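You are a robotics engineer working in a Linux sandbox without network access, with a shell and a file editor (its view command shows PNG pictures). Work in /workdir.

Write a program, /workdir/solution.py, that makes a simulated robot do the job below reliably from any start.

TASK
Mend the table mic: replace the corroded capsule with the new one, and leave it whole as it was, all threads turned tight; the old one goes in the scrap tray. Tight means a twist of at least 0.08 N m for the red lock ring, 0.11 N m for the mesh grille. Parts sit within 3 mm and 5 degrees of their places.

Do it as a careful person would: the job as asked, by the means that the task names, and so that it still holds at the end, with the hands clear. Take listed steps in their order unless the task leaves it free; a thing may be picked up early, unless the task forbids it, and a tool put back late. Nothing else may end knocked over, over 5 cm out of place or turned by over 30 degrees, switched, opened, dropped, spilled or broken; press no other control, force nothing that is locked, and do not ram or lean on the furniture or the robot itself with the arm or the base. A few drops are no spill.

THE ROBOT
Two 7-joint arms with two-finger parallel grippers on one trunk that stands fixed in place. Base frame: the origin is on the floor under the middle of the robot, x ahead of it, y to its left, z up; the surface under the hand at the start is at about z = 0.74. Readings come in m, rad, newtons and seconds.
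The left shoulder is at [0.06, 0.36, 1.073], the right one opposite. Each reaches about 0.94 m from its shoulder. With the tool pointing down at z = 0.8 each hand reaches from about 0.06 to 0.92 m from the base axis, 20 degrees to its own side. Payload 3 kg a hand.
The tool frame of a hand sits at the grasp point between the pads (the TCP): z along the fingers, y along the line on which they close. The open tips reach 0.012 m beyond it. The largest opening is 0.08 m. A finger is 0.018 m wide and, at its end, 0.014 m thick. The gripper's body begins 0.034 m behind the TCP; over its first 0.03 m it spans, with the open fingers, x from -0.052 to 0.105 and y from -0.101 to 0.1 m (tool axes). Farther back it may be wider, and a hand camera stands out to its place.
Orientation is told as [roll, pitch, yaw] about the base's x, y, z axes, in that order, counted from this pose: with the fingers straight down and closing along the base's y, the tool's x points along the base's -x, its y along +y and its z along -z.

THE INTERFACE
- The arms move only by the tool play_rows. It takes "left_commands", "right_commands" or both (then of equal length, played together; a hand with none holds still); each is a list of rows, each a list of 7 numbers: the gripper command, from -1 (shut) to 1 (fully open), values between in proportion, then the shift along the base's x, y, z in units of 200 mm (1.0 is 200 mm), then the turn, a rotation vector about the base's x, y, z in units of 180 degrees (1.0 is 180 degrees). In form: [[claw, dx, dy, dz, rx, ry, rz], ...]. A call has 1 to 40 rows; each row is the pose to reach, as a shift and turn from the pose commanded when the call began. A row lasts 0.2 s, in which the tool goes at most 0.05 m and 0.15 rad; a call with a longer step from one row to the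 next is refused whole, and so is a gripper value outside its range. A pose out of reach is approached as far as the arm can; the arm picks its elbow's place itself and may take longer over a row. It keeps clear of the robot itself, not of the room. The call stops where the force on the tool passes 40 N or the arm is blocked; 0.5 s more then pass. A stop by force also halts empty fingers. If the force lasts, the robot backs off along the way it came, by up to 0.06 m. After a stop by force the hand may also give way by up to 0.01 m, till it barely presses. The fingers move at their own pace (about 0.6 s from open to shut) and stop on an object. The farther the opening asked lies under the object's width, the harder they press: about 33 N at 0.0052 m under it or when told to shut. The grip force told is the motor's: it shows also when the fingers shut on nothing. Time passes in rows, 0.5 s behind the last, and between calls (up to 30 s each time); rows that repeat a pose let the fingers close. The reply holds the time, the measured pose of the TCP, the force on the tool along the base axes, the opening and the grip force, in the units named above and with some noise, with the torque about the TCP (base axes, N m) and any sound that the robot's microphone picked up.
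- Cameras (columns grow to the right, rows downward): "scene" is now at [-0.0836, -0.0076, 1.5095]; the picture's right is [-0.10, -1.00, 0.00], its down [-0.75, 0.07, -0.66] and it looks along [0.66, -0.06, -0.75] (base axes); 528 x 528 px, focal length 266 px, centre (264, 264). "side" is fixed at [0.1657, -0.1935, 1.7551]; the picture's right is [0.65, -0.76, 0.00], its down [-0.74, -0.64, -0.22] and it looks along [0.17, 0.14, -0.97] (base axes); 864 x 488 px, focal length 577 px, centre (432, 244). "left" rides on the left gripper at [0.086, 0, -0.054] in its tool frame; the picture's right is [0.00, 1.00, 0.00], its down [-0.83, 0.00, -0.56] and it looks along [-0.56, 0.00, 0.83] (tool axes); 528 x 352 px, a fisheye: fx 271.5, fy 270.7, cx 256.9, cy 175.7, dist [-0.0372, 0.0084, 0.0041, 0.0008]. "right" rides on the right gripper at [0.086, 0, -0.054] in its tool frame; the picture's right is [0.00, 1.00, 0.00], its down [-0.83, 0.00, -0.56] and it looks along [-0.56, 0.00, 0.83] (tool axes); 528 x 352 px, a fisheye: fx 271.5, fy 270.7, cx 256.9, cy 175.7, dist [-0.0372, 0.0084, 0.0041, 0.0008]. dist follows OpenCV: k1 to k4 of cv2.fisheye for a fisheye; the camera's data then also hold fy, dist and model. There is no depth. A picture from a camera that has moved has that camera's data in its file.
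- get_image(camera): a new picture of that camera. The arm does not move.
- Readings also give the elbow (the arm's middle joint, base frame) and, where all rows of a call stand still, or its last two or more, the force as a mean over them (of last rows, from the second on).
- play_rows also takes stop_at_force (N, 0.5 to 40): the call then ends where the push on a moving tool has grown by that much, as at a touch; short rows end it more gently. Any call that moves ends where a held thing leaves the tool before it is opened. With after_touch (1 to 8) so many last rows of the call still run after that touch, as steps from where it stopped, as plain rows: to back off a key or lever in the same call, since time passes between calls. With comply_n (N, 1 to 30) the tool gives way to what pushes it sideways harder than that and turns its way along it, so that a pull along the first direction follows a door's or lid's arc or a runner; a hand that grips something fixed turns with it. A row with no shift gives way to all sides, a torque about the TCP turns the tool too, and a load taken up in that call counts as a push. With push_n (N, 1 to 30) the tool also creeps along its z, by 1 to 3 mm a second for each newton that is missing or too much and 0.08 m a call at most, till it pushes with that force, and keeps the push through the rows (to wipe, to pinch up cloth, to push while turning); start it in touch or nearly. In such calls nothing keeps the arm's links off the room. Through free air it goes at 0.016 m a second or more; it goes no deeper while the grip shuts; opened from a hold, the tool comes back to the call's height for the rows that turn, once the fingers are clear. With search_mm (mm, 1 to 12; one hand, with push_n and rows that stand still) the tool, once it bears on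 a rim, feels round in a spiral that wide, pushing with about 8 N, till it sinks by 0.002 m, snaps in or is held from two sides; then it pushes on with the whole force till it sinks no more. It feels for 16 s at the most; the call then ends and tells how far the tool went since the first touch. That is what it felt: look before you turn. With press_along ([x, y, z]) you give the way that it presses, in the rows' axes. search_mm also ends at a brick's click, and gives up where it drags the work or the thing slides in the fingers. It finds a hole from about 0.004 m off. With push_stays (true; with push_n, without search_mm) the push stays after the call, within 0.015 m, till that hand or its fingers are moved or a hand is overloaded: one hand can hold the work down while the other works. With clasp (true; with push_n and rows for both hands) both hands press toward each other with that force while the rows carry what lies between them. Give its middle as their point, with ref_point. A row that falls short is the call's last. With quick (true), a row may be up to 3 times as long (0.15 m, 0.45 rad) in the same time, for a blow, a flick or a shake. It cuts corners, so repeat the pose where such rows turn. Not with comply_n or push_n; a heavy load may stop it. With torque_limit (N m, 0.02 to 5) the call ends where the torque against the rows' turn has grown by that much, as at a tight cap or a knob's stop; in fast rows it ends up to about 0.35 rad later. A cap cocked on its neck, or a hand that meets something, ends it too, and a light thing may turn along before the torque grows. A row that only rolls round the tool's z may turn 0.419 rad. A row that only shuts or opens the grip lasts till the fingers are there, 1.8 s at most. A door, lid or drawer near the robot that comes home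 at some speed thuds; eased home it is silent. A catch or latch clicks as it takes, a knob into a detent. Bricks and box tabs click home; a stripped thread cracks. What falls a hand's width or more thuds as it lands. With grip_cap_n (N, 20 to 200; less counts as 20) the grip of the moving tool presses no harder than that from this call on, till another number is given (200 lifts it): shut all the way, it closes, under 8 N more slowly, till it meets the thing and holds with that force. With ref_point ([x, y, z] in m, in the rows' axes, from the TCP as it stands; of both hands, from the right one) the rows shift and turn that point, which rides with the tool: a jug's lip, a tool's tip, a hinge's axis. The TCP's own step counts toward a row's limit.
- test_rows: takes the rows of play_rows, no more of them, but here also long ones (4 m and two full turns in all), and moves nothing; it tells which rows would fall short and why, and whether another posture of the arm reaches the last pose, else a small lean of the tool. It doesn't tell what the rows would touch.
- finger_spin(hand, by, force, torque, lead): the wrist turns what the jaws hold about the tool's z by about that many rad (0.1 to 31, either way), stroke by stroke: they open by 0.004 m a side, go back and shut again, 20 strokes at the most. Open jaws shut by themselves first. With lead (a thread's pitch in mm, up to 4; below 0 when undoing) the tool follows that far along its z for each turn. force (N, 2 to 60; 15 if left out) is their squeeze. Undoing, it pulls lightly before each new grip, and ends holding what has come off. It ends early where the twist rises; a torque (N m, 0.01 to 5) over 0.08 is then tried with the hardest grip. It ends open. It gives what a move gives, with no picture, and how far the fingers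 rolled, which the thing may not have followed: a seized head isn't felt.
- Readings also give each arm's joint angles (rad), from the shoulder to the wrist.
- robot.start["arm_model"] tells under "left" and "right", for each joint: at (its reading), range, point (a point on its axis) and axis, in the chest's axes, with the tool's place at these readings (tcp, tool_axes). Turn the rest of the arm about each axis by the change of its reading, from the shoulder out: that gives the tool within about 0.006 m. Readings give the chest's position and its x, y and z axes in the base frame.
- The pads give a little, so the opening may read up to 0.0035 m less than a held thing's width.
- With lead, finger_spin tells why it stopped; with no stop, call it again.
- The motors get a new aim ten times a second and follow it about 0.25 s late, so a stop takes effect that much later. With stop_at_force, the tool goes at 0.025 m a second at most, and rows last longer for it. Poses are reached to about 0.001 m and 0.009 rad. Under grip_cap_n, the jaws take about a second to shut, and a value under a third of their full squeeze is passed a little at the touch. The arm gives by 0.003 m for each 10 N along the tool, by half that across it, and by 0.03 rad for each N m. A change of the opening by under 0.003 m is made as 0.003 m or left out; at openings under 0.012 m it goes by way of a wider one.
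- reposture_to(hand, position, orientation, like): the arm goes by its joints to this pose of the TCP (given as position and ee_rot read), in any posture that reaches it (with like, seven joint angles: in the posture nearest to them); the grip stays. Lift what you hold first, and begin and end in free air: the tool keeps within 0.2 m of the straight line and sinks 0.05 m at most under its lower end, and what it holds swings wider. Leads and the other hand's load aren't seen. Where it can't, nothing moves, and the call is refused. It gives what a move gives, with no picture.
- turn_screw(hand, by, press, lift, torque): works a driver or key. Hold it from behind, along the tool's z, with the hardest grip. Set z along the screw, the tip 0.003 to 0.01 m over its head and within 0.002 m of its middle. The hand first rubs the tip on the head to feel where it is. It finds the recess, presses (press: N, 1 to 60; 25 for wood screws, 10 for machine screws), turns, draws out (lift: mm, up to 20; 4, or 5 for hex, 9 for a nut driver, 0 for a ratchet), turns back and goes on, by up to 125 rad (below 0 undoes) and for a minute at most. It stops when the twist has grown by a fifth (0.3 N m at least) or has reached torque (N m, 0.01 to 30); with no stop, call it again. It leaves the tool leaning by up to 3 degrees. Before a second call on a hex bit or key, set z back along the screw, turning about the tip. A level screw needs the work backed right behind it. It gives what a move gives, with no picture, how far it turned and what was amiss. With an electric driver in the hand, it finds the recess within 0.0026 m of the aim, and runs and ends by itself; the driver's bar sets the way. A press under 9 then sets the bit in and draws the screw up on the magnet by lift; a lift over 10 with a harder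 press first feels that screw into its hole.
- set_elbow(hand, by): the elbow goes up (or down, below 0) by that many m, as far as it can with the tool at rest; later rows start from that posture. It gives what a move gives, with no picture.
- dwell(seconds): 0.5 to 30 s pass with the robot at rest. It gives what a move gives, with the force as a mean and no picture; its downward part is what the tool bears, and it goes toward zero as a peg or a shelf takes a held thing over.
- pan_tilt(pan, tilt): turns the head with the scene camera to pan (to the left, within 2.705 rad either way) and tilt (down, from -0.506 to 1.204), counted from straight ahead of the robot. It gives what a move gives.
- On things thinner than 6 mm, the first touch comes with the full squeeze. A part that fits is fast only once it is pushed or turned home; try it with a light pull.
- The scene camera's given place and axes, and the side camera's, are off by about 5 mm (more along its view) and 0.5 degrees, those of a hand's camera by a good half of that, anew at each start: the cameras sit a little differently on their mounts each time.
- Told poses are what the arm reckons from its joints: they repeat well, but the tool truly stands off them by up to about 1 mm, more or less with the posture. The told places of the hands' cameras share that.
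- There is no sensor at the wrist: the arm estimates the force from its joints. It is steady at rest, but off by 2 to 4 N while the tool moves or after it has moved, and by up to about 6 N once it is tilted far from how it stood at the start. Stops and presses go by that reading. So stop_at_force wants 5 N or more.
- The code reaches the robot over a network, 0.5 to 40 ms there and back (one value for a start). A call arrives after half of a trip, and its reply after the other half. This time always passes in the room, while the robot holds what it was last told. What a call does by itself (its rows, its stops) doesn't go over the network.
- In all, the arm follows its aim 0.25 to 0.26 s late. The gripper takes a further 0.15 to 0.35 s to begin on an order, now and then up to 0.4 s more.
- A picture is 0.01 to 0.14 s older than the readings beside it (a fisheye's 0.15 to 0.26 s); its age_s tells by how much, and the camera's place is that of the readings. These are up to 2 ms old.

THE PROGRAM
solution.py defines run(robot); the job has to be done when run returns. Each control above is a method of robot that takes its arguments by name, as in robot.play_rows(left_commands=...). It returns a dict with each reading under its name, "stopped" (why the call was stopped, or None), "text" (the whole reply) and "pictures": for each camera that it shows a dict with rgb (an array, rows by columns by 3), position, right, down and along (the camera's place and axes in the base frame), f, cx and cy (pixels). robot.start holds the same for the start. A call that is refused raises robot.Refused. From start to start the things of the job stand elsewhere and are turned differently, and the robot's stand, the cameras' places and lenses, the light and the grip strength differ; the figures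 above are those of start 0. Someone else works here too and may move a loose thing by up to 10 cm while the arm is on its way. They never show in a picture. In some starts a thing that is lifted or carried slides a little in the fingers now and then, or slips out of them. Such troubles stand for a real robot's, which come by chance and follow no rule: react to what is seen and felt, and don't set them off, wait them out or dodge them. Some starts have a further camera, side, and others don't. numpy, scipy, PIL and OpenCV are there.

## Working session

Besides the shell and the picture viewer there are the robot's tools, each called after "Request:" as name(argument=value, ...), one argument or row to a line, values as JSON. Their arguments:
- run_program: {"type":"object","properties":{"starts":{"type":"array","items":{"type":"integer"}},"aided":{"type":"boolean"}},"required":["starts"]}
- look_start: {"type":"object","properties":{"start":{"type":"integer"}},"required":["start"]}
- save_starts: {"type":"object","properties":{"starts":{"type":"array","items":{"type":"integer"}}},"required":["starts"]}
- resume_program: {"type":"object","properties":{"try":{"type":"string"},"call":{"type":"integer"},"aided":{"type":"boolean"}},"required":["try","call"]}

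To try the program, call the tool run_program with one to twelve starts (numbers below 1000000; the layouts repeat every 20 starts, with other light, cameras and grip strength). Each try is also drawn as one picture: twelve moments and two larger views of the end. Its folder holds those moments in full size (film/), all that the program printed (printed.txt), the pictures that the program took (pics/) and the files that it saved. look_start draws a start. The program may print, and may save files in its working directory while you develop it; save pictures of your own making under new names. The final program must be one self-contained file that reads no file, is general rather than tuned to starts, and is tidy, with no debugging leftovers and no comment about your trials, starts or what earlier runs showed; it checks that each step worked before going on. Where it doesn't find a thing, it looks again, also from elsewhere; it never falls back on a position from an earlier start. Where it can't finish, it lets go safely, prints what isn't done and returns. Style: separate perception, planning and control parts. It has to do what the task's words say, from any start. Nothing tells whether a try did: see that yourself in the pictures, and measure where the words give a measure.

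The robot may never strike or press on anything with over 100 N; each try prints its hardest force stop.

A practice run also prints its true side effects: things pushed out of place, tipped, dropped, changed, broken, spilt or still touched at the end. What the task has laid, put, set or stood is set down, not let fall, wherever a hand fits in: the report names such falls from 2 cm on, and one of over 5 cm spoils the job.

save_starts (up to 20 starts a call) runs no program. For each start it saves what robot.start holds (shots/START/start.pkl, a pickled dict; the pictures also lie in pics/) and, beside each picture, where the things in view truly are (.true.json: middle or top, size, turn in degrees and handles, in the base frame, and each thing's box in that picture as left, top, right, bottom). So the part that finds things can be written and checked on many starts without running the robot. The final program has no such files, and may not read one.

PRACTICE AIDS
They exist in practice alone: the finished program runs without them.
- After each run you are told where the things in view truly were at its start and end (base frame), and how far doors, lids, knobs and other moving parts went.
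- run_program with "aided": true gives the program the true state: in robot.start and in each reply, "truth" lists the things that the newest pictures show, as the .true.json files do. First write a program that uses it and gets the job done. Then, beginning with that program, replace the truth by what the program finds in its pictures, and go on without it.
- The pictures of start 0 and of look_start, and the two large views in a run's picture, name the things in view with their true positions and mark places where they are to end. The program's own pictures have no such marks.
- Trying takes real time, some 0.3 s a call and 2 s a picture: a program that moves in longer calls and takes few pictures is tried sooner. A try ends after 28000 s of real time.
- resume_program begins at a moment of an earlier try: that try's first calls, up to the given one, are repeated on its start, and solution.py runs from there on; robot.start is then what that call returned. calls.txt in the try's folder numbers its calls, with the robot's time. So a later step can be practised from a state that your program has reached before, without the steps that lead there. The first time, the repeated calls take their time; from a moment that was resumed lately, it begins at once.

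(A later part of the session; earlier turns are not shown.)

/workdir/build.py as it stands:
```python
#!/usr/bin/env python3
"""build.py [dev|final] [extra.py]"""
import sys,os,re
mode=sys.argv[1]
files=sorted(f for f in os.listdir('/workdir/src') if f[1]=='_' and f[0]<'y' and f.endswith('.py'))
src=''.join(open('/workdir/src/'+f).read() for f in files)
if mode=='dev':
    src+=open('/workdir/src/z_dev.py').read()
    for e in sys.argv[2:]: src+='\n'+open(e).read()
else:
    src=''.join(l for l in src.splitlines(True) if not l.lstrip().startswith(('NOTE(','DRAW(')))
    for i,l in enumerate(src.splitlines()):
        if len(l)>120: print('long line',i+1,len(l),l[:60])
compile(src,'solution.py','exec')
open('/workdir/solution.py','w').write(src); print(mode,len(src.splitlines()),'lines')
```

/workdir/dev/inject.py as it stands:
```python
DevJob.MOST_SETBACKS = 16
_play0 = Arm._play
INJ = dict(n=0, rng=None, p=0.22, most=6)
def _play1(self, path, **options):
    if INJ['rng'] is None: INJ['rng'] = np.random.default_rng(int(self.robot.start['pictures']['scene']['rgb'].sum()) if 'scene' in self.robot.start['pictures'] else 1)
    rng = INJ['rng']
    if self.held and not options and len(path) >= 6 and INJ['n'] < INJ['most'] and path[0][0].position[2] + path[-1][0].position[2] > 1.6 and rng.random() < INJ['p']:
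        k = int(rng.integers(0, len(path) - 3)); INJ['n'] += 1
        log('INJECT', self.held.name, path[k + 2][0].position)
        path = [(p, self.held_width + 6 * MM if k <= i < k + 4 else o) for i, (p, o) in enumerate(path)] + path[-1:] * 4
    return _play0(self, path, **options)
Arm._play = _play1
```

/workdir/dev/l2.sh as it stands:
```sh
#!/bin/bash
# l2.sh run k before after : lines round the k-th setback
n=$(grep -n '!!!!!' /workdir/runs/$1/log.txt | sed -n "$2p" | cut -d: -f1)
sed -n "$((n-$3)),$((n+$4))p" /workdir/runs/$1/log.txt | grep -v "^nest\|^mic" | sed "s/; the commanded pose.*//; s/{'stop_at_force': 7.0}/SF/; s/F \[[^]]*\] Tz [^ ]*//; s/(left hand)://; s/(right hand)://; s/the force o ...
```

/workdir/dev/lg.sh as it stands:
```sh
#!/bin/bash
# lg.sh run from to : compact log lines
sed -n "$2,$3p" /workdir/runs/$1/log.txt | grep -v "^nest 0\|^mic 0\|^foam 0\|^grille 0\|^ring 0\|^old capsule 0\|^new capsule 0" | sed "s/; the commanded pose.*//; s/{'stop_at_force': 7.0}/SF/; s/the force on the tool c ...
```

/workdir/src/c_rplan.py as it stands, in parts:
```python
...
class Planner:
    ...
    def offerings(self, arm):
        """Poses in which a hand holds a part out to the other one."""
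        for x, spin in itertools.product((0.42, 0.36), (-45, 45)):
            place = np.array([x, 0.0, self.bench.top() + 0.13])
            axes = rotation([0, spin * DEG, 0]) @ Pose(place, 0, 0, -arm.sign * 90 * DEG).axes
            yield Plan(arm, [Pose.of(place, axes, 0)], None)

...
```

```bash
cd /workdir; cut -c1-200 runs/022_start150/log.txt
```

```text
at [0.42  0.51  1.093] [ 0.     0.001 -0.001] True
#230 test_rows left hand would fall short: row 3, 4, 5, 6 (row 3: joint 4 at its end (1 is at the shoulder); short by 0.072 m and 0.489 rad; another posture of the arm reaches the last  
#231 test_rows left hand would fall short: row 3, 4 (row 3: joint 4 at its end (1 is at the shoulder); short by 0.082 m and 0.454 rad; another posture of the arm reaches the last pose) 
left 0.360 1.000 90 [(-135, 0, 1.7), (-90, 0, 1.7), (-45, 1, 1.7), (0, 1, 1.7), (45, 1, 1.7), (90, 1, 1.7), (135, 1, 1.7)]
#237 test_rows left hand would fall short: row 2, 3, 4, 5, 6 (row 2: the arm would meet the robot's body; short by 0.014 m and 0.087 rad; another posture of the arm reaches the last pos 
#238 test_rows left hand would fall short: row 2, 3, 4, 5 (row 2: joint 4 at its end (1 is at the shoulder); short by 0.033 m and 0.157 rad; another posture of the arm reaches the last  
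#239 test_rows left hand would fall short: row 2, 3, 4 (row 2: joint 4 at its end (1 is at the shoulder); short by 0.048 m and 0.192 rad; another posture of the arm reaches the last pos 
#240 test_rows left hand would fall short: row 3, 4 (row 3: joint 4 at its end (1 is at the shoulder); short by 0.134 m and 0.506 rad; another posture of the arm reaches the last pose) 
#241 test_rows left hand would fall short: row 4, 5 (row 4: joint 4 at its end (1 is at the shoulder); short by 0.086 m and 0.401 rad; another posture of the arm reaches the last pose) 
#242 test_rows left hand would fall short: row 5, 6 (row 5: joint 4 at its end (1 is at the shoulder); short by 0.06 m and 0.367 rad; another posture of the arm reaches the last pose) 
#243 test_rows left hand would fall short: row 6 (row 6: joint 4 at its end (1 is at the shoulder); short by 0.042 m and 0.349 rad; another posture of the arm reaches the last pose) 
left 0.360 1.000 70 [(-135, 0, 2.2), (-90, 0, 2.2), (-45, 0, 2.2), (0, 0, 2.2), (45, 0, 2.2), (90, 0, 2.2), (135, 0, 2.2)]
#244 test_rows left hand would fall short: row 2, 3, 4, 5 (row 2: joint 4 at its end (1 is at the shoulder); short by 0.066 m and 0.332 rad; no clear posture reaches the last pose from  
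#245 test_rows left hand would fall short: row 2, 3, 4 (row 2: the arm would meet the robot's body; short by 0.141 m and 0.559 rad; no clear posture reaches the last pose from here; it  
#246 test_rows left hand would fall short: row 2, 3, 4 (row 2: joint 4 at its end (1 is at the shoulder); short by 0.098 m and 0.349 rad; another posture of the arm reaches the last pos 
#247 test_rows left hand would fall short: row 2, 3, 4 (row 2: joint 4 at its end (1 is at the shoulder); short by 0.056 m and 0.209 rad; another posture of the arm reaches the last pos 
#248 test_rows left hand would fall short: row 3, 4, 5 (row 3: joint 4 at its end (1 is at the shoulder); short by 0.052 m and 0.244 rad; another posture of the arm reaches the last pos 
#249 test_rows left hand would fall short: row 4, 5, 6 (row 4: joint 4 at its end (1 is at the shoulder); short by 0.042 m and 0.262 rad; another posture of the arm reaches the last pos 
#250 test_rows left hand would fall short: row 5, 6, 7 (row 5: joint 4 at its end (1 is at the shoulder); short by 0.032 m and 0.244 rad; another posture of the arm reaches the last pos 
left 0.360 1.000 50 [(-135, 0, 2.5), (-90, 0, 2.5), (-45, 0, 2.9), (0, 0, 3.7), (45, 0, 4.5), (90, 0, 5.3), (135, 0, 6.1)]
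left 0.450 1.000 90 [(-135, 1, 1.6), (-90, 1, 1.6), (-45, 1, 1.6), (0, 1, 1.6), (45, 1, 1.6), (90, 1, 1.6), (135, 1, 1.6)]
left 0.450 1.000 70 [(-135, 1, 2.1), (-90, 1, 2.1), (-45, 1, 2.1), (0, 1, 2.1), (45, 1, 2.1), (90, 1, 2.1), (135, 1, 2.1)]
#265 test_rows left hand would fall short: row 2, 3, 4, 5 (row 2: joint 2, 4 at its end (1 is at the shoulder); short by 0.027 m and 0.14 rad; another posture of the arm reaches the las 
#266 test_rows left hand would fall short: row 2, 3, 4 (row 2: joint 4 at its end (1 is at the shoulder); short by 0.093 m and 0.384 rad; another posture of the arm reaches the last pos 
#267 test_rows left hand would fall short: row 2, 3 (row 2: joint 4 at its end (1 is at the shoulder); short by 0.054 m and 0.209 rad; another posture of the arm reaches the last pose) 
left 0.450 1.000 50 [(-135, 0, 2.4), (-90, 0, 2.4), (-45, 0, 2.4), (0, 1, 2.4), (45, 1, 2.4), (90, 1, 2.4), (135, 1, 2.4)]
left 0.550 1.000 90 [(-135, 1, 1.4), (-90, 1, 1.4), (-45, 1, 1.4), (0, 1, 1.4), (45, 1, 1.4), (90, 1, 1.4), (135, 1, 1.4)]
left 0.550 1.000 70 [(-135, 1, 1.9), (-90, 1, 1.9), (-45, 1, 1.9), (0, 1, 1.9), (45, 1, 1.9), (90, 1, 1.9), (135, 1, 1.9)]
left 0.550 1.000 50 [(-135, 1, 2.2), (-90, 1, 2.2), (-45, 1, 2.2), (0, 1, 2.2), (45, 1, 2.2), (90, 1, 2.2), (135, 1, 2.2)]
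at [ 0.42  -0.51   1.093] [ 0.    -0.001  0.001] True
#293 test_rows right hand would fall short: row 3, 4, 5, 6 (row 3: joint 2, 4 at its end (1 is at the shoulder); short by 0.075 m and 0.506 rad; another posture of the arm reaches the l 
#294 test_rows right hand would fall short: row 3, 4 (row 3: joint 4 at its end (1 is at the shoulder); short by 0.089 m and 0.489 rad; another posture of the arm reaches the last pose) 
right 0.360 1.000 90 [(-135, 0, 1.7), (-90, 0, 1.7), (-45, 1, 1.7), (0, 1, 1.7), (45, 1, 1.7), (90, 1, 1.7), (135, 1, 1.7)]
#300 test_rows right hand would fall short: row 2, 3, 4, 5, 6 (row 2: joint 2, 4 at its end (1 is at the shoulder); short by 0.011 m and 0.07 rad; another posture of the arm reaches the 
#301 test_rows right hand would fall short: row 2, 3, 4, 5 (row 2: joint 2, 4 at its end (1 is at the shoulder); short by 0.034 m and 0.157 rad; another posture of the arm reaches the l 
#302 test_rows right hand would fall short: row 2, 3, 4 (row 2: joint 4 at its end (1 is at the shoulder); short by 0.054 m and 0.209 rad; another posture of the arm reaches the last po 
#303 test_rows right hand would fall short: row 3, 4 (row 3: joint 4 at its end (1 is at the shoulder); short by 0.136 m and 0.524 rad; another posture of the arm reaches the last pose) 
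#304 test_rows right hand would fall short: row 4, 5 (row 4: joint 4 at its end (1 is at the shoulder); short by 0.086 m and 0.401 rad; another posture of the arm reaches the last pose) 
#305 test_rows right hand would fall short: row 5, 6 (row 5: joint 4 at its end (1 is at the shoulder); short by 0.059 m and 0.367 rad; another posture of the arm reaches the last pose) 
#306 test_rows right hand would fall short: row 6, 7 (row 6: joint 4 at its end (1 is at the shoulder); short by 0.045 m and 0.367 rad; another posture of the arm reaches the last pose) 
right 0.360 1.000 70 [(-135, 0, 2.2), (-90, 0, 2.2), (-45, 0, 2.2), (0, 0, 2.2), (45, 0, 2.2), (90, 0, 2.2), (135, 0, 2.2)]
#307 test_rows right hand would fall short: row 2, 3, 4, 5 (row 2: joint 2, 4 at its end (1 is at the shoulder); short by 0.066 m and 0.332 rad; another posture of the arm reaches the l 
#308 test_rows right hand would fall short: row 2, 3, 4 (row 2: joint 2, 4 at its end (1 is at the shoulder); short by 0.133 m and 0.541 rad; another posture of the arm reaches the last 
#309 test_rows right hand would fall short: row 2, 3, 4 (row 2: joint 4 at its end (1 is at the shoulder); short by 0.098 m and 0.349 rad; another posture of the arm reaches the last po 
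#310 test_rows right hand would fall short: row 2, 3, 4 (row 2: joint 4 at its end (1 is at the shoulder); short by 0.058 m and 0.209 rad; another posture of the arm reaches the last po 
#311 test_rows right hand would fall short: row 3, 4, 5 (row 3: joint 4 at its end (1 is at the shoulder); short by 0.053 m and 0.262 rad; another posture of the arm reaches the last po 
#312 test_rows right hand would fall short: row 4, 5, 6 (row 4: joint 4 at its end (1 is at the shoulder); short by 0.039 m and 0.244 rad; another posture of the arm reaches the last po 
#313 test_rows right hand would fall short: row 5, 6, 7 (row 5: joint 4 at its end (1 is at the shoulder); short by 0.029 m and 0.227 rad; another posture of the arm reaches the last po 
right 0.360 1.000 50 [(-135, 0, 2.5), (-90, 0, 2.5), (-45, 0, 2.9), (0, 0, 3.7), (45, 0, 4.5), (90, 0, 5.3), (135, 0, 6.1)]
right 0.450 1.000 90 [(-135, 1, 1.6), (-90, 1, 1.6), (-45, 1, 1.6), (0, 1, 1.6), (45, 1, 1.6), (90, 1, 1.6), (135, 1, 1.6)]
#321 test_rows right hand would fall short: row 3 (row 3: joint 4 at its end (1 is at the shoulder); short by 0.05 m and 0.314 rad; another posture of the arm reaches the last pose) 
right 0.450 1.000 70 [(-135, 0, 2.1), (-90, 1, 2.1), (-45, 1, 2.1), (0, 1, 2.1), (45, 1, 2.1), (90, 1, 2.1), (135, 1, 2.1)]
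#328 test_rows right hand would fall short: row 2, 3, 4, 5 (row 2: joint 4 at its end (1 is at the shoulder); short by 0.034 m and 0.175 rad; another posture of the arm reaches the last 
#329 test_rows right hand would fall short: row 2, 3, 4 (row 2: joint 4 at its end (1 is at the shoulder); short by 0.096 m and 0.401 rad; another posture of the arm reaches the last po 
#330 test_rows right hand would fall short: row 2, 3, 4 (row 2: joint 4 at its end (1 is at the shoulder); short by 0.056 m and 0.209 rad; another posture of the arm reaches the last po 
right 0.450 1.000 50 [(-135, 0, 2.4), (-90, 0, 2.4), (-45, 0, 2.4), (0, 1, 2.4), (45, 1, 2.4), (90, 1, 2.4), (135, 1, 2.4)]
right 0.550 1.000 90 [(-135, 1, 1.4), (-90, 1, 1.4), (-45, 1, 1.4), (0, 1, 1.4), (45, 1, 1.4), (90, 1, 1.4), (135, 1, 1.4)]
right 0.550 1.000 70 [(-135, 1, 1.9), (-90, 1, 1.9), (-45, 1, 1.9), (0, 1, 1.9), (45, 1, 1.9), (90, 1, 1.9), (135, 1, 1.9)]
right 0.550 1.000 50 [(-135, 1, 2.2), (-90, 1, 2.2), (-45, 1, 2.2), (0, 1, 2.2), (45, 1, 2.2), (90, 1, 2.2), (135, 1, 2.2)]
```

```bash
cd /workdir; sed -i 's/itertools.product((0.42, 0.36), (-45, 45))/itertools.product((0.46, 0.5), (-45, 45))/' src/c_rplan.py; cat > dev/res3.py <<'EOF'
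RESUME='/workdir/runs/021_start150/state0229.pkl'
def PATCH(job):
    job.unsure, job.lost_at = set(), {}
EOF
python3 build.py dev dev/res3.py
```

```text
dev 2016 lines
```

Request:
resume_program(
  try="021_start150",
  call=229,
  aided=true,
)

```text
start 150: the program ran to its end; ended at 755 s after 245 calls; force stops 0; side effects: none; picture: runs/023_start150/film.png
truly, at the start (base frame, m): new capsule middle [0.479, -0.105, 0.76], turned -49.0 degrees; mesh grille middle [0.37, 0.005, 0.868], turned -90.0 degrees; scrap tray top [0.525, 0.335, 0.753], turned -90.0 degrees; scrap tray middle [0.525, 0.335, 0.76], turned -90.0 degrees; microphone leaflet middle [0.725, 0.125, 0.873], turned -90.0 degrees; blue project board middle [0.43, 0.125, 0.75], turned -90.0 degrees; table mic middle [0.37, 0.005, 0.8], turned -90.0 degrees
truly, at the end (base frame, m): yellow foam liner middle [0.371, 0.003, 0.874], turned 82.0 degrees; new capsule middle [0.37, 0.004, 0.86], turned 115.0 degrees; red lock ring middle [0.37, 0.003, 0.852], turned -44.0 degrees; mesh grille middle [0.37, 0.003, 0.868], turned -41.0 degrees; corroded capsule middle [0.53, 0.337, 0.771], turned -88.0 degrees; scrap tray top [0.525, 0.335, 0.753], turned -90.0 degrees; scrap tray middle [0.525, 0.335, 0.76], turned -90.0 degrees; cooler power button middle [0.639, -0.613, 0.76], slid to -0.0 (shut 0.0, open 0.001); cooler speed button middle [0.668, -0.581, 0.76], slid to -0.0 (shut 0.0, open 0.001); cooler cool button middle [0.698, -0.55, 0.76], slid to -0.0 (shut 0.0, open 0.001)
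truly, parts that move: cooler power button slides from 0 (shut) to 1 (open) mm: -0 at the start, -0 to -0 on the way, -0 at the end; cooler speed button slides from 0 (shut) to 1 (open) mm: -0 at the start, -0 to -0 on the way, -0 at the end; cooler cool button slides from 0 (shut) to 1 (open) mm: -0 at the start, -0 to -0 on the way, -0 at the end
The ring is tight at 0.25 N m.
The grille is tight at 0.32 N m.
The mic is mended.
```

```bash
cd /workdir; dev/lg.sh 023_start150 1 75 190
```

```text
===== search ['new capsule']
#231 364.7 l 18 [0.3314, 0.0032, 0.909] [-0.1, -19.7, -0.2] F [-0.82, 1.79, -1.46] Tz -0.16 w 0.0799 g 0.1   
#232 pic x040 left 
      T yellow foam liner [0.433, 0.369, 0.764] yaw -90.0 tilt 0
      T new capsule [0.325, 0.156, 0.767] yaw 153.0 tilt 180
      T red lock ring [0.407, 0.267, 0.756] yaw -38.0 tilt 0
      T mesh grille [0.487, 0.14, 0.783] yaw -38.0 tilt 0
      T corroded capsule [0.53, 0.337, 0.771] yaw -88.0 tilt 0
      T table mic [0.37, 0.004, 0.8] yaw -88.0 tilt 0
      T scrap tray [0.525, 0.335, 0.76] yaw -90.0 tilt 0
nest [(2.0, [0.0, 0.0, 1.0]), (1.9, [0.0, 0.0, 1.0])]
grille [(1.5, [0.0, 0.0, 1.0])]
ring [(2.5, [0.0, 0.0, 1.0]), (2.5, [0.0, 0.0, 1.0])]
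on mic new capsule 0.134 0.376 -3.075 [-0.063  0.028 -1.075]
#233 test_rows every row is in reach cpu 1.1
#234 370.5 l 20 [0.3937, 0.0343, 0.9095] [-126.0, -20.1, -0.1] F [-0.37, 1.65, -2.04] Tz 0.0 w 0.0799 g 0.1   
#235 pic x041 left 
nest [(2.3, [0.0, 0.0, 1.0]), (2.3, [0.0, 0.0, 1.0])]
on mic new capsule 0.119 0.264 -0.317 [ 0.033 -0.084  1.183]
#237 375.4 l 21 [0.3597, 0.0029, 0.9611] [0.0, 20.0, 0.1] F [-0.55, 0.48, 0.48] Tz -0.06 w 0.0799 g 0.1   
#238 pic x042 left 
ring [(2.0, [0.0, 0.0, 1.0]), (2.0, [0.0, 0.0, 1.0])]
new capsule [(2.0, [0.0, 0.0, -1.0])]
#240 378.3 l 9 [0.3394, 0.1558, 0.89] [0.0, 20.0, 0.1] F [0.28, 1.5, -0.29] Tz 0.11 w 0.0799 g 0.0   
#241 pic x043 left 
foam [(1.8, [-0.6, -0.8, 0.0]), (1.8, [-0.6, -0.8, 0.0]), (1.8, [-0.5, -0.8, 0.0]), (1.8, [0.0, 0.0, 1.0]), (1.8, [0.0, 0.0, 1.0])]
new capsule [(2.6, [0.0, 0.0, -1.0])]
new capsule [(2.6, [0.0, 0.0, -1.0])]
===== put_on ['new capsule']
#243 382.7 l 15 [0.4223, 0.5093, 1.093] [0.2, 0.1, -0.1] F [-0.44, 1.37, -1.68] Tz -0.18 w 0.0799 g 0.0   
#245 387.9 r 23 [0.3234, 0.1569, 0.8351] [-0.1, 0.1, 0.1] F [-0.13, 0.18, 0.76] Tz 0.09 w 0.0799 g 0.0   
#246 389.6 r 1 [0.3234, 0.1569, 0.8352] [-0.1, 0.1, 0.1] F [-0.28, -0.06, 1.04] Tz 0.1 w 0.038 g 0.0   
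#247 pic x044 right 
foam [(1.7, [0.0, 0.0, 1.0]), (1.7, [0.0, 0.0, 1.0])]
ring [(2.4, [0.0, 0.0, 1.0]), (2.4, [0.0, 0.0, 1.0])]
new capsule [(1.5, [0.0, 0.0, -1.0])]
new capsule [(1.5, [0.0, 0.0, -1.0])]
#249 391.3 r 3 [0.3236, 0.156, 0.8351] [-0.1, 0.1, 0.1] F [0.01, 0.02, 1.07] Tz 0.03 w 0.038 g 0.0   
#250 394.0 r 11 [0.3239, 0.1561, 0.7798] [-0.1, 0.1, 0.1] F [-1.3, 1.2, 0.7] Tz 0.04 w 0.038 g 0.0 SF  
#251 395.4 r 1 [0.324, 0.1561, 0.7798] [-0.1, 0.1, 0.1] F [-1.14, 1.0, 0.71] Tz 0.05 w 0.0218 g 33.1   
#252 397.5 r 8 [0.3234, 0.1555, 0.9049] [-0.1, 0.1, 0.0] F [0.1, 1.2, 1.2] Tz -0.15 w 0.0215 g 32.8   
#254 402.6 r 21 [0.4602, 0.0004, 0.9828] [-0.3, -45.0, 90.1] F [-4.11, -1.12, 1.01] Tz -0.63 w 0.0215 g 32.6   
#256 406.5 l 17 [0.4625, 0.1431, 0.9834] [0.0, 44.9, -89.6] F [-1.48, -0.09, -2.21] Tz 0.33 w 0.0799 g 0.0   
#257 408.2 l 1 [0.4625, 0.1431, 0.9834] [0.0, 44.9, -89.6] F [-1.48, -0.11, -2.2] Tz 0.32 w 0.0376 g 0.1   
#258 409.5 l 4 [0.4626, 0.0685, 0.9834] [0.0, 44.9, -89.6] F [-3.2, 0.9, -1.6] Tz 0.38 w 0.0376 g 0.1   
#259 412.1 l 10 [0.4622, 0.0234, 0.9826] [0.0, 44.9, -89.6] F [-1.0, 1.4, -0.4] Tz 0.16 w 0.0376 g 0.0 SF  
#260 413.2 l 1 [0.4615, 0.0234, 0.9829] [-0.5, 45.2, -90.1] F [-2.01, 2.2, -0.23] Tz 0.07 w 0.0162 g 32.9   
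#261 414.3 r 1 [0.46, 0.0004, 0.9826] [-0.4, -45.1, 90.2] F [-2.69, -0.19, 2.73] Tz -0.52 w 0.0366 g 0.1   
#262 416.4 r 8 [0.4603, -0.1199, 0.9825] [-0.4, -45.0, 90.2] F [-3.8, -1.9, 2.2] Tz -0.53 w 0.0366 g 0.0   
#264 420.9 r 19 [0.4197, -0.51, 1.0937] [0.1, 0.1, -0.2] F [-0.13, -0.25, 2.0] Tz -0.18 w 0.0366 g 0.1   
#265 422.7 r 1 [0.4197, -0.51, 1.0937] [0.1, 0.1, -0.2] F [0.14, 0.17, 1.95] Tz -0.19 w 0.0799 g 0.1   
#267 427.1 l 19 [0.3706, 0.0035, 0.8937] [0.0, 0.0, -0.2] F [0.79, 1.75, -0.43] Tz 0.06 w 0.0162 g 33.0   
#268 pic x045 left 
      T new capsule [0.37, 0.004, 0.884] yaw 117.0 tilt 0
nest [(2.3, [0.0, 0.0, 1.0]), (2.3, [0.0, 0.0, 1.0])]
grille [(1.1, [0.0, 0.0, -1.0]), (1.2, [0.0, 0.0, 1.0]), (1.1, [0.0, 0.0, 1.0])]
ring [(2.5, [0.0, 0.0, 1.0]), (2.5, [0.0, 0.0, 1.0])]
#269 test_rows every row is in reach cpu 1.3
#270 432.8 r 19 [0.4107, -0.1523, 0.9225] [105.0, -41.7, 0.0] F [-1.73, -1.46, 0.54] Tz -0.3 w 0.0799 g 0.1   
#271 433.9 l 3 [0.3705, 0.0035, 0.8938] [0.0, 0.0, -0.2] F [-0.34, 1.25, -1.82] Tz -0.02 w 0.0162 g 32.7   
#272 435.0 l 3 [0.3717, 0.0036, 0.8937] [0.0, 0.0, -0.2] F [-0.52, 1.06, -1.52] Tz 0.0 w 0.0162 g 33.5   
#273 436.2 l 3 [0.3709, 0.0028, 0.8938] [0.0, 0.1, 0.3] F [0.02, 1.05, -1.96] Tz -0.08 w 0.0162 g 32.7   
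#274 pic x046 left 
#275 pic x047 right 
mating 0.475 [0.789 0.742] [  0.233  -0.76  117.691  -0.028  -0.402 117.324] [-0.131 -0.005 -0.404]
   CHECK part-mic est [  0.185  -0.873 134.823] tilt 0.5 true (array([  0.,  -1., 135.]), 1)
#276 438.7 l 3 [0.3708, 0.0037, 0.8922] [0.0, -0.5, -0.1] F [-0.49, 1.56, -0.55] Tz 0.1 w 0.0162 g 33.3   cpu 1.3
#277 439.8 l 3 [0.371, 0.0034, 0.8825] [0.0, -0.5, -0.1] F [-1.6, 3.8, 0.1] Tz 0.1 w 0.0162 g 32.9 SF  
#278 441.0 l 3 [0.371, 0.0034, 0.8826] [0.0, -0.5, -0.1] F [-1.63, 3.82, -0.03] Tz 0.09 w 0.0162 g 32.8   
#279 442.1 l 3 [0.3711, 0.0036, 0.8814] [0.0, -0.5, -0.1] F [-1.74, 3.38, -0.45] Tz 0.06 w 0.0162 g 32.3   
```

```bash
cd /workdir; python3 build.py dev dev/inject.py
```

```text
dev 2025 lines
```

Request:
run_program(
  starts=[160,161,163,165,169,172,175,178],
  aided=true,
)

```text
start 160: the program ran to its end; ended at 819 s after 511 calls; force stops 0; side effects: none; picture: runs/024_start160/film.png
truly, at the start (base frame, m): new capsule middle [0.346, -0.232, 0.76], turned 147.0 degrees; mesh grille middle [0.32, -0.145, 0.868], turned -90.0 degrees; scrap tray top [0.475, 0.185, 0.753], turned -90.0 degrees; microphone leaflet middle [0.675, -0.025, 0.873], turned -90.0 degrees; blue project board middle [0.38, -0.025, 0.75], turned -90.0 degrees; scrap tray middle [0.475, 0.185, 0.76], turned -90.0 degrees; table mic middle [0.32, -0.145, 0.8], turned -90.0 degrees
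truly, at the end (base frame, m): new capsule middle [0.323, -0.147, 0.86], turned -73.0 degrees; mesh grille middle [0.323, -0.147, 0.868], turned -7.0 degrees; corroded capsule middle [0.477, 0.186, 0.771], turned -89.0 degrees; scrap tray top [0.475, 0.185, 0.753], turned -90.0 degrees; teal band t-shirt middle [0.627, 0.569, 0.776], its own corners (two of the hem, then the upper outer ends) [[0.623, 0.648, 0.745], [0.631, 0.576, 0.745], [0.529, 0.52, 0.745], [0.704, 0.624, 0.745]], the middle of its top edge [0.604, 0.485, 0.749], 21% lying open; shirt basket middle [0.618, 0.572, 0.785], turned 180.0 degrees; cooler cool button middle [0.648, -0.7, 0.76], slid to -0.0 (shut 0.0, open 0.001); cooler speed button middle [0.618, -0.731, 0.76], slid to -0.0 (shut 0.0, open 0.001); cooler swing button middle [0.677, -0.669, 0.76], slid to -0.0 (shut 0.0, open 0.001)
truly, parts that move: cooler cool button slides from 0 (shut) to 1 (open) mm: -0 at the start, -0 to -0 on the way, -0 at the end; cooler speed button slides from 0 (shut) to 1 (open) mm: -0 at the start, -0 to -0 on the way, -0 at the end; cooler swing button slides from 0 (shut) to 1 (open) mm: -0 at the start, -0 to -0 on the way, -0 at the end
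Setback: row 1 steps farther than a row can; nothing moved
Setback: the new capsule slipped out of the fingers
Setback: the new capsule had to be moved for a better grip
The ring is tight at 0.34 N m.
Setback: the foam slipped out of the fingers
Setback: the grille slipped out of the fingers
The grille is tight at 0.52 N m.
The mic is mended.

start 161: the program ran to its end; ended at 313 s after 182 calls; force stops 0; side effects: mic old was dropped, not set down; picture: runs/024_start161/film.png
truly, at the start (base frame, m): new capsule middle [0.601, -0.247, 0.751], turned -68.0 degrees; mesh grille middle [0.42, -0.045, 0.868], turned -90.0 degrees; scrap tray top [0.575, 0.285, 0.753], turned -90.0 degrees; table mic middle [0.42, -0.045, 0.8], turned -90.0 degrees; microphone leaflet middle [0.775, 0.075, 0.873], turned -90.0 degrees; scrap tray middle [0.575, 0.285, 0.76], turned -90.0 degrees; blue project board middle [0.48, 0.075, 0.75], turned -90.0 degrees
truly, at the end (base frame, m): yellow foam liner middle [0.473, 0.316, 0.764], turned -89.0 degrees; new capsule middle [0.601, -0.247, 0.751], turned -68.0 degrees; red lock ring middle [0.448, 0.216, 0.756], turned -37.0 degrees; mesh grille middle [0.528, 0.09, 0.783], turned -38.0 degrees; corroded capsule middle [0.461, 0.046, 0.767], turned -89.0 degrees; scrap tray top [0.575, 0.285, 0.753], turned -90.0 degrees; scrap tray middle [0.575, 0.285, 0.76], turned -90.0 degrees
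truly, parts that move: cooler swing button slides from 0 (shut) to 1 (open) mm: -0 at the start, -0 to -0 on the way, -0 at the end; cooler cool button slides from 0 (shut) to 1 (open) mm: -0 at the start, -0 to -0 on the way, -0 at the end; cooler speed button slides from 0 (shut) to 1 (open) mm: -0 at the start, -0 to -0 on the way, -0 at the end
Setback: the foam slipped out of the fingers
Setback: the old capsule slipped out of the fingers
Setback: no pose for the next step is within reach
Setback: no pose for the next step is within reach
Setback: no pose for the next step is within reach
Setback: no pose for the next step is within reach
Setback: no pose for the next step is within reach
Setback: no pose for the next step is within reach
Setback: no pose for the next step is within reach
Setback: no pose for the next step is within reach
Setback: no pose for the next step is within reach
Setback: no pose for the next step is within reach
Setback: no pose for the next step is within reach
Setback: no pose for the next step is within reach
Setback: no pose for the next step is within reach
Setback: no pose for the next step is within reach
Not done: the old capsule is not in the tray; the new capsule has not been fitted; the ring has not been fitted; the foam has not been fitted; the grille has not been fitted.

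start 163: the program ran to its end; ended at 331 s after 197 calls; force stops 0; side effects: mic old was dropped, not set down; picture: runs/024_start163/film.png
truly, at the start (base frame, m): new capsule middle [0.433, -0.1, 0.76], turned -59.0 degrees; mesh grille middle [0.32, 0.005, 0.868], turned -90.0 degrees; scrap tray top [0.475, 0.335, 0.753], turned -90.0 degrees; scrap tray middle [0.475, 0.335, 0.76], turned -90.0 degrees; microphone leaflet middle [0.675, 0.125, 0.873], turned -90.0 degrees; table mic middle [0.32, 0.005, 0.8], turned -90.0 degrees
truly, at the end (base frame, m): yellow foam liner middle [0.377, 0.264, 0.764], turned -91.0 degrees; new capsule middle [0.434, -0.099, 0.76], turned -10.0 degrees; red lock ring middle [0.377, 0.364, 0.756], turned -33.0 degrees; mesh grille middle [0.458, 0.137, 0.783], turned -33.0 degrees; corroded capsule middle [0.375, 0.062, 0.76], turned -107.0 degrees; scrap tray top [0.475, 0.335, 0.753], turned -90.0 degrees; scrap tray middle [0.475, 0.335, 0.76], turned -90.0 degrees; cooler power button middle [0.589, -0.613, 0.76], slid to -0.0 (shut 0.0, open 0.001); cooler speed button middle [0.618, -0.582, 0.76], slid to -0.0 (shut 0.0, open 0.001); cooler cool button middle [0.648, -0.55, 0.76], slid to -0.0 (shut 0.0, open 0.001); cooler swing button middle [0.677, -0.519, 0.76], slid to -0.0 (shut 0.0, open 0.001); teal band t-shirt middle [0.628, 0.719, 0.776], its own corners (two of the hem, then the upper outer ends) [[0.623, 0.798, 0.745], [0.631, 0.726, 0.745], [0.529, 0.669, 0.745], [0.704, 0.773, 0.745]], the middle of its top edge [0.605, 0.635, 0.749], 21% lying open; shirt basket middle [0.618, 0.722, 0.785], turned 180.0 degrees
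truly, parts that move: cooler power button slides from 0 (shut) to 1 (open) mm: -0 at the start, -0 to -0 on the way, -0 at the end; cooler speed button slides from 0 (shut) to 1 (open) mm: -0 at the start, -0 to -0 on the way, -0 at the end; cooler cool button slides from 0 (shut) to 1 (open) mm: -0 at the start, -0 to -0 on the way, -0 at the end; cooler swing button slides from 0 (shut) to 1 (open) mm: -0 at the start, -0 to -0 on the way, -0 at the end
Setback: row 1 steps farther than a row can; nothing moved
Setback: the old capsule slipped out of the fingers
Setback: no pose for the next step is within reach
Setback: no pose for the next step is within reach
Setback: no pose for the next step is within reach
Setback: no pose for the next step is within reach
Setback: no pose for the next step is within reach
Setback: no pose for the next step is within reach
Setback: no pose for the next step is within reach
Setback: no pose for the next step is within reach
Setback: no pose for the next step is within reach
Setback: no pose for the next step is within reach
Setback: no pose for the next step is within reach
Setback: no pose for the next step is within reach
Setback: no pose for the next step is within reach
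Setback: no pose for the next step is within reach
Not done: the old capsule is not in the tray; the new capsule has not been fitted; the ring has not been fitted; the foam has not been fitted; the grille has not been fitted.

start 165: the program ran to its end; ended at 750 s after 455 calls; force stops 1, the hardest at 40 N; side effects: none; picture: runs/024_start165/film.png
truly, at the start (base frame, m): new capsule middle [0.483, -0.285, 0.76], turned 126.0 degrees; mesh grille middle [0.42, -0.145, 0.868], turned -90.0 degrees; scrap tray top [0.575, 0.185, 0.753], turned -90.0 degrees; blue project board middle [0.48, -0.025, 0.75], turned -90.0 degrees; scrap tray middle [0.575, 0.185, 0.76], turned -90.0 degrees; table mic middle [0.42, -0.145, 0.8], turned -90.0 degrees; microphone leaflet middle [0.775, -0.025, 0.873], turned -90.0 degrees
truly, at the end (base frame, m): new capsule middle [0.42, -0.145, 0.86], turned -85.0 degrees; mesh grille middle [0.42, -0.145, 0.868], turned -33.0 degrees; corroded capsule middle [0.578, 0.183, 0.771], turned -89.0 degrees; scrap tray top [0.575, 0.185, 0.753], turned -90.0 degrees; teal band t-shirt middle [0.728, 0.569, 0.776], its own corners (two of the hem, then the upper outer ends) [[0.723, 0.648, 0.745], [0.731, 0.576, 0.745], [0.629, 0.519, 0.745], [0.804, 0.623, 0.745]], the middle of its top edge [0.704, 0.484, 0.749], 21% lying open; shirt basket middle [0.718, 0.572, 0.785], turned 180.0 degrees
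Setback: the grille slipped out of the fingers
Setback: the new capsule slipped out of the fingers
The ring is tight at 0.51 N m.
Setback: the grille slipped out of the fingers
The grille is tight at 0.64 N m.
The mic is mended.

start 169: the program ran to its end; ended at 1031 s after 631 calls; force stops 0; side effects: none; picture: runs/024_start169/film.png
truly, at the start (base frame, m): new capsule middle [0.618, -0.199, 0.76], turned -32.0 degrees; mesh grille middle [0.47, -0.045, 0.868], turned -90.0 degrees; scrap tray top [0.625, 0.285, 0.753], turned -90.0 degrees; scrap tray middle [0.625, 0.285, 0.76], turned -90.0 degrees; table mic middle [0.47, -0.045, 0.8], turned -90.0 degrees; blue project board middle [0.53, 0.075, 0.75], turned -90.0 degrees
truly, at the end (base frame, m): new capsule middle [0.471, -0.045, 0.86], turned 73.0 degrees; mesh grille middle [0.471, -0.045, 0.868], turned -37.0 degrees; corroded capsule middle [0.626, 0.288, 0.771], turned -90.0 degrees; scrap tray top [0.625, 0.285, 0.753], turned -90.0 degrees
truly, parts that move: seventh cooler louvre turns from 0 (shut) to 35 (open) degrees: 0 at the start, 0 to 0 on the way, 0 at the end; sixth cooler louvre turns from 0 (shut) to 35 (open) degrees: 0 at the start, 0 to 0 on the way, 0 at the end; cooler speed button slides from 0 (shut) to 1 (open) mm: -0 at the start, -0 to -0 on the way, -0 at the end; cooler power button slides from 0 (shut) to 1 (open) mm: -0 at the start, -0 to -0 on the way, -0 at the end; fifth cooler louvre turns from 0 (shut) to 35 (open) degrees: 0 at the start, 0 to 0 on the way, 0 at the end
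Setback: the new capsule slipped out of the fingers
Setback: the new capsule slipped out of the fingers
Setback: the fingers did not close on the new capsule
Setback: the fingers did not close on the new capsule
Setback: the new capsule slipped out of the fingers
Setback: the new capsule slipped out of the fingers
Setback: the new capsule had to be moved for a better grip
The ring is tight at 0.25 N m.
Setback: the foam slipped out of the fingers
Setback: the grille slipped out of the fingers
The grille is tight at 0.31 N m.
The mic is mended.

start 172: the program ran to its end; ended at 698 s after 433 calls; force stops 0; side effects: none; picture: runs/024_start172/film.png
truly, at the start (base frame, m): new capsule middle [0.555, -0.191, 0.76], turned 144.0 degrees; mesh grille middle [0.47, -0.045, 0.868], turned -90.0 degrees; scrap tray top [0.625, 0.285, 0.753], turned -90.0 degrees; scrap tray middle [0.625, 0.285, 0.76], turned -90.0 degrees; blue project board middle [0.53, 0.075, 0.75], turned -90.0 degrees; table mic middle [0.47, -0.045, 0.8], turned -90.0 degrees; microphone leaflet middle [0.825, 0.075, 0.873], turned -90.0 degrees
truly, at the end (base frame, m): new capsule middle [0.469, -0.044, 0.86], turned -53.0 degrees; mesh grille middle [0.469, -0.044, 0.868], turned 58.0 degrees; corroded capsule middle [0.623, 0.278, 0.771], turned -89.0 degrees; scrap tray top [0.625, 0.285, 0.753], turned -90.0 degrees
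Setback: the foam slipped out of the fingers
The ring is tight at 0.50 N m.
Setback: the grille slipped out of the fingers
The grille is tight at 0.40 N m.
The mic is mended.

start 175: the program ran to its end; ended at 509 s after 354 calls; force stops 0; side effects: none; picture: runs/024_start175/film.png
truly, at the start (base frame, m): new capsule middle [0.482, -0.12, 0.76], turned 161.0 degrees; mesh grille middle [0.32, -0.045, 0.868], turned -90.0 degrees; scrap tray top [0.475, 0.285, 0.753], turned -90.0 degrees; scrap tray middle [0.475, 0.285, 0.76], turned -90.0 degrees; microphone leaflet middle [0.675, 0.075, 0.873], turned -90.0 degrees; blue project board middle [0.38, 0.075, 0.75], turned -90.0 degrees
truly, at the end (base frame, m): new capsule middle [0.482, -0.12, 0.76], turned 161.0 degrees; mesh grille middle [0.32, -0.045, 0.868], turned -90.0 degrees; scrap tray top [0.475, 0.285, 0.753], turned -90.0 degrees; cooler power button middle [0.589, -0.663, 0.76], slid to -0.0 (shut 0.0, open 0.001); cooler speed button middle [0.618, -0.632, 0.76], slid to -0.0 (shut 0.0, open 0.001); scrap tray middle [0.475, 0.285, 0.76], turned -90.0 degrees; teal band t-shirt middle [0.628, 0.669, 0.776], its own corners (two of the hem, then the upper outer ends) [[0.623, 0.748, 0.745], [0.631, 0.676, 0.745], [0.529, 0.619, 0.745], [0.704, 0.723, 0.745]], the middle of its top edge [0.605, 0.585, 0.749], 21% lying open; cooler cool button middle [0.648, -0.6, 0.76], slid to -0.0 (shut 0.0, open 0.001); shirt basket middle [0.618, 0.672, 0.785], turned 180.0 degrees; cooler swing button middle [0.677, -0.569, 0.76], slid to -0.0 (shut 0.0, open 0.001)
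truly, parts that move: cooler cool button slides from 0 (shut) to 1 (open) mm: -0 at the start, -0 to -0 on the way, -0 at the end; cooler swing button slides from 0 (shut) to 1 (open) mm: -0 at the start, -0 to -0 on the way, -0 at the end; cooler power button slides from 0 (shut) to 1 (open) mm: -0 at the start, -0 to -0 on the way, -0 at the end; cooler speed button slides from 0 (shut) to 1 (open) mm: -0 at the start, -0 to -0 on the way, -0 at the end
Setback: the right camera's views of the mic do not agree
Setback: the right camera's views of the mic do not agree
Setback: the right camera's views of the mic do not agree
Setback: the right camera's views of the mic do not agree
Setback: the right camera's views of the mic do not agree
Setback: the right camera's views of the mic do not agree
Setback: the right camera's views of the mic do not agree
Setback: the right camera's views of the mic do not agree
Setback: the right camera's views of the mic do not agree
Setback: the right camera's views of the mic do not agree
Setback: the right camera's views of the mic do not agree
Setback: the right camera's views of the mic do not agree
Setback: the right camera's views of the mic do not agree
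Setback: the right camera's views of the mic do not agree
Setback: the right camera's views of the mic do not agree
Setback: the right camera's views of the mic do not agree
Not done: the old capsule is not in the tray; the new capsule has not been fitted; the ring has not been fitted; the foam has not been fitted; the grille has not been fitted.

start 178: the program ran to its end; ended at 652 s after 359 calls; force stops 0; side effects: none; picture: runs/024_start178/film.png
truly, at the start (base frame, m): new capsule middle [0.413, -0.186, 0.76], turned -12.0 degrees; mesh grille middle [0.32, -0.045, 0.868], turned -90.0 degrees; scrap tray top [0.475, 0.285, 0.753], turned -90.0 degrees; microphone leaflet middle [0.675, 0.075, 0.873], turned -90.0 degrees; scrap tray middle [0.475, 0.285, 0.76], turned -90.0 degrees
truly, at the end (base frame, m): yellow foam liner middle [0.378, 0.238, 0.764], turned -90.0 degrees; new capsule middle [0.413, -0.188, 0.76], turned -62.0 degrees; red lock ring middle [0.322, -0.047, 0.855], turned 13.0 degrees; mesh grille middle [0.438, 0.088, 0.783], turned -29.0 degrees; corroded capsule middle [0.321, -0.047, 0.86], turned -88.0 degrees; scrap tray top [0.475, 0.285, 0.753], turned -90.0 degrees; cooler power button middle [0.589, -0.663, 0.76], slid to -0.0 (shut 0.0, open 0.001); cooler speed button middle [0.618, -0.632, 0.76], slid to -0.0 (shut 0.0, open 0.001); scrap tray middle [0.475, 0.285, 0.76], turned -90.0 degrees; teal band t-shirt middle [0.628, 0.669, 0.776], its own corners (two of the hem, then the upper outer ends) [[0.623, 0.748, 0.745], [0.631, 0.676, 0.745], [0.529, 0.619, 0.745], [0.704, 0.723, 0.745]], the middle of its top edge [0.605, 0.585, 0.749], 21% lying open; cooler cool button middle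 [0.648, -0.6, 0.76], slid to -0.0 (shut 0.0, open 0.001); shirt basket middle [0.618, 0.672, 0.785], turned 180.0 degrees; cooler swing button middle [0.677, -0.569, 0.76], slid to -0.0 (shut 0.0, open 0.001)
truly, parts that move: cooler power button slides from 0 (shut) to 1 (open) mm: -0 at the start, -0 to -0 on the way, -0 at the end; cooler speed button slides from 0 (shut) to 1 (open) mm: -0 at the start, -0 to -0 on the way, -0 at the end; cooler cool button slides from 0 (shut) to 1 (open) mm: -0 at the start, -0 to -0 on the way, -0 at the end; cooler swing button slides from 0 (shut) to 1 (open) mm: -0 at the start, -0 to -0 on the way, -0 at the end
Setback: the grille slipped out of the fingers
Setback: the left hand fell short of a pose
Setback: the left hand fell short of a pose
Setback: the left hand fell short of a pose
Setback: the left hand fell short of a pose
Setback: the left hand fell short of a pose
Setback: the left hand fell short of a pose
Setback: the left hand fell short of a pose
Setback: the left hand fell short of a pose
Setback: the left hand fell short of a pose
Setback: the left hand fell short of a pose
Setback: the left hand fell short of a pose
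Setback: the left hand fell short of a pose
Setback: the left hand fell short of a pose
Setback: the left hand fell short of a pose
Setback: the left hand fell short of a pose
Not done: the old capsule is not in the tray; the new capsule has not been fitted; the ring has not been fitted; the foam has not been fitted; the grille has not been fitted.
```

```bash
cd /workdir; echo 175; sed -n 1,30p runs/024_start175/log.txt | cut -c1-150; echo 160; dev/l2.sh 024_start160 1 6 3; echo 163;  dev/l2.sh 024_start163 1 4 2; echo 178; dev/l2.sh 024_start178 2 12 22 230
```

```text
175
===== find_bench []
===== calibrate ['right']
#2 3.2 l 12 [0.4195, 0.5097, 1.0924] [0.1, 0.0, 0.0] F [0.03, 0.07, -0.01] Tz -0.12 w 0.08 g 0.1   
#4 6.6 r 14 [0.3853, 0.0831, 1.0579] [0.2, 29.9, 0.1] F [-0.72, 0.3, 0.13] Tz 0.16 w 0.08 g 0.0   
#5 pic x001 right 
      T new capsule [0.482, -0.12, 0.76] yaw 161.0 tilt 98
      T mesh grille [0.32, -0.045, 0.868] yaw -90.0 tilt 0
      T table mic [0.32, -0.045, 0.8] yaw -90.0 tilt 0
      T scrap tray [0.475, 0.285, 0.76] yaw -90.0 tilt 0
mic 0.571 0.746 [-0.     0.    -0.003]
new capsule []
nest [(2.1, [0.0, 0.0, 1.0])]
#7 9.5 r 10 [0.3366, -0.031, 0.9633] [41.1, 25.1, 0.0] F [-0.71, -0.69, 0.08] Tz 0.05 w 0.08 g 0.0   
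#8 pic x002 right 
mic 0.666 0.684 [ 0.    -0.    -0.002]
#10 12.8 r 12 [0.3194, -0.0455, 0.9542] [-13.5, 0.0, -0.1] F [0.66, 0.3, 0.11] Tz 0.13 w 0.08 g 0.1   
#11 pic x003 right 
mic 0.600 0.867 [ 0.    -0.    -0.001]
#13 17.5 r 18 [0.3193, -0.0458, 0.9543] [95.4, 0.1, -0.1] F [-0.22, 0.26, -0.41] Tz -0.04 w 0.08 g 0.1   
#14 pic x004 right 
mic 0.507 0.794 [-0.     0.    -0.001]
#16 22.1 r 18 [0.3192, -0.045, 0.9543] [-155.6, 0.0, 0.3] F [0.03, -0.05, 0.78] Tz 0.06 w 0.08 g 0.1   
#17 pic x005 right 
mic 0.490 0.699 [-0.001 -0.    -0.002]
#19 24.7 r 8 [0.3868, -0.0145, 0.9406] [-155.5, -25.0, 0.1] F [-1.75, -0.41, 0.49] Tz 0.17 w 0.08 g 0.1   
#20 pic x006 right 
mic 0.522 0.505 [0.001 0.    0.   ]
calibration [-0.331  0.222 -1.925 -1.225  2.097  4.124] [ 0.319 -0.045  0.749] 0.782 0.375
!!!!! the right camera's views of the mic do not agree
#22 27.1 r 4 [0.4079, -0.0043, 0.9899] [-155.5, -24.9, 0.1] F [-0.9, 0.4, -0.5] Tz 0.08 w 0.08 g 0.0   
160
#92 pic x019 left 
      T yellow foam liner [0.32, -0.145, 0.886] yaw -90.0 tilt 0
      T corroded capsule [0.32, -0.145, 0.86] yaw -90.0 tilt 0
lifted 0.438 [0. 0. 0.]
#93 155.0 l 3 [0.3207, -0.1457, 0.9209] [0.2, 0.2, -0.1]  w 0.0328 g 9.1   
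#95 157.2 l 12 [0.3691, 0.1103, 0.9212] [0.0, 0.1, -0.1]  w 0.03 g 0.4  ['stopped in row 7  the held thing left the tool
!!!!! row 1 steps farther than a row can; nothing moved
#96 157.9 l 1 [0.3692, 0.1105, 0.9212] [0.1, 0.1, 0.0]  w 0.03 g 0.9   
#98 159.9 l 6 [0.3812, 0.167, 0.9208] [0.1, 0.1, 0.0]  w 0.03 g 0.7   
#99 pic x020 left 
163
lifted 0.472 [0. 0. 1.]
#92 150.5 l 4 [0.3183, 0.0052, 0.9203] [0.1, -0.1, -0.4]  w 0.0327 g 11.9   
INJECT foam [0.377 0.265 0.92 ]
#94 152.1 l 15 [0.3556, 0.1703, 0.92] [-0.1, 0.0, -0.4]  w 0.0286 g 1.7  ['stopped in row 5  the held thing left the tool
!!!!! row 1 steps farther than a row can; nothing moved
#95 152.9 l 1 [0.3556, 0.1707, 0.92] [-0.1, 0.0, -0.3]  w 0.0286 g 1.7   
#97 155.1 l 7 [0.3763, 0.264, 0.9205] [-0.1, 0.0, -0.3]  w 0.0286 g 1.9   
178
#112 pic x024 left 
grille [(1.2, [-0.3, -1.0, 0.0]), (1.5, [0.0, 0.0, 1.0]), (1.6, [0.0, 0.0, 1.0])]
on mic ring 0.612 0.946 -0.008 [ 0.    -0.007 -0.008]
#113 195.8 l 1 [0.3208, -0.0455, 0.925] [113.6, -0.4, -0.1]  w 0.0466 g 0.0   cpu 1.2
#114 197.0 l 3 [0.3191, -0.0459, 0.8945] [113.6, -0.1, 0.0]  w 0.0466 g 0.1   
#115 199.2 l 8 [0.3201, -0.0457, 0.8595] [113.6, -0.1, -0.1]  w 0.0466 g 0.0 SF  
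#116 200.3 l 3 [0.3197, -0.0456, 0.8594] [113.6, 0.0, 0.0]  w 0.0466 g 0.0   
#117 202.0 l 1 [0.3202, -0.0454, 0.8594] [113.6, 0.0, -0.1]  w 0.0315 g 40.9   
#118 203.3 l 4 [0.3203, -0.0453, 0.8594] [128.5, 0.0, 0.0]  w 0.0315 g 40.5   
#119 204.9 l 5 [0.3204, -0.0452, 0.8595] [143.6, 0.0, 0.0]  w 0.0315 g 41.3   
#120 208.8 l 17 [0.3196, -0.0452, 0.8602] [25.6, 0.0, 0.0]  w 0.0312 g 40.8  ['left hand out of reach, approached as far as the arm can: row 17 (row 17: joint 1, 7 at its end (1 is at the shoulder); short by 0.001 m and 0.279 rad'
!!!!! the left hand fell short of a pose
#121 210.0 l 1 [0.3207, -0.045, 0.8602] [25.6, 0.0, 0.0]  w 0.0462 g 0.0   
#123 211.3 l 4 [0.3206, -0.0449, 0.9155] [25.6, 0.0, 0.0]  w 0.0462 g 0.0   
#125 215.8 l 19 [0.4206, 0.5082, 1.0946] [0.2, 0.3, 0.0]  w 0.0462 g 0.0   
#126 216.9 l 1 [0.4206, 0.5082, 1.0946] [0.2, 0.3, 0.0]  w 0.0801 g 0.1   
===== take_off ['ring']
#128 224.5 l 35 [0.3208, -0.0449, 0.9251] [113.8, -0.2, -0.1]  w 0.0801 g 0.1   
#129 pic x025 left 
grille [(1.6, [0.0, 0.0, 1.0]), (1.6, [0.0, 0.0, 1.0])]
on mic ring 0.620 0.946 0.194 [ 0.009 -0.004 -0.306]
#130 226.8 l 1 [0.3208, -0.0449, 0.9251] [113.8, -0.2, -0.1]  w 0.046 g 0.1   cpu 1.1
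#131 227.9 l 3 [0.3198, -0.0462, 0.8953] [113.8, -0.3, -0.1]  w 0.046 g 0.0   
#132 230.1 l 8 [0.3196, -0.0458, 0.8598] [113.8, 0.2, 0.0]  w 0.046 g 0.1 SF  
#133 231.9 l 1 [0.3201, -0.0456, 0.8598] [113.8, 0.2, 0.0]  w 0.0312 g 41.1   
#134 233.3 l 4 [0.3202, -0.0456, 0.8598] [128.7, 0.2, 0.0]  w 0.0312 g 41.2   
#135 234.8 l 5 [0.3203, -0.0455, 0.8599] [144.0, 0.2, 0.0]  w 0.0312 g 41.3   
#136 239.3 l 17 [0.32, -0.0456, 0.8605] [26.6, 0.7, -0.2]  w 0.0308 g 40.9  ['left hand out of reach, approached as far as the arm can: row 17 (row 17: joint 1, 7 at its end (1 is at the shoulder); short by 0.001 m and 0.262 rad']
!!!!! the left hand fell short of a pose
#137 240.8 l 1 [0.3199, -0.0451, 0.8603] [26.8, 0.7, 0.0]  w 0.0458 g 0.0   
#139 242.2 l 4 [0.3215, -0.0442, 0.9161] [26.3, 0.3, -0.2]  w 0.0458 g 0.1   
#141 246.6 l 19 [0.421, 0.509, 1.0948] [-0.2, -0.2, 0.1]  w 0.0458 g 0.2   
#142 247.8 l 1 [0.421, 0.509, 1.0947] [-0.2, -0.2, 0.1]  w 0.0799 g 0.0   
```

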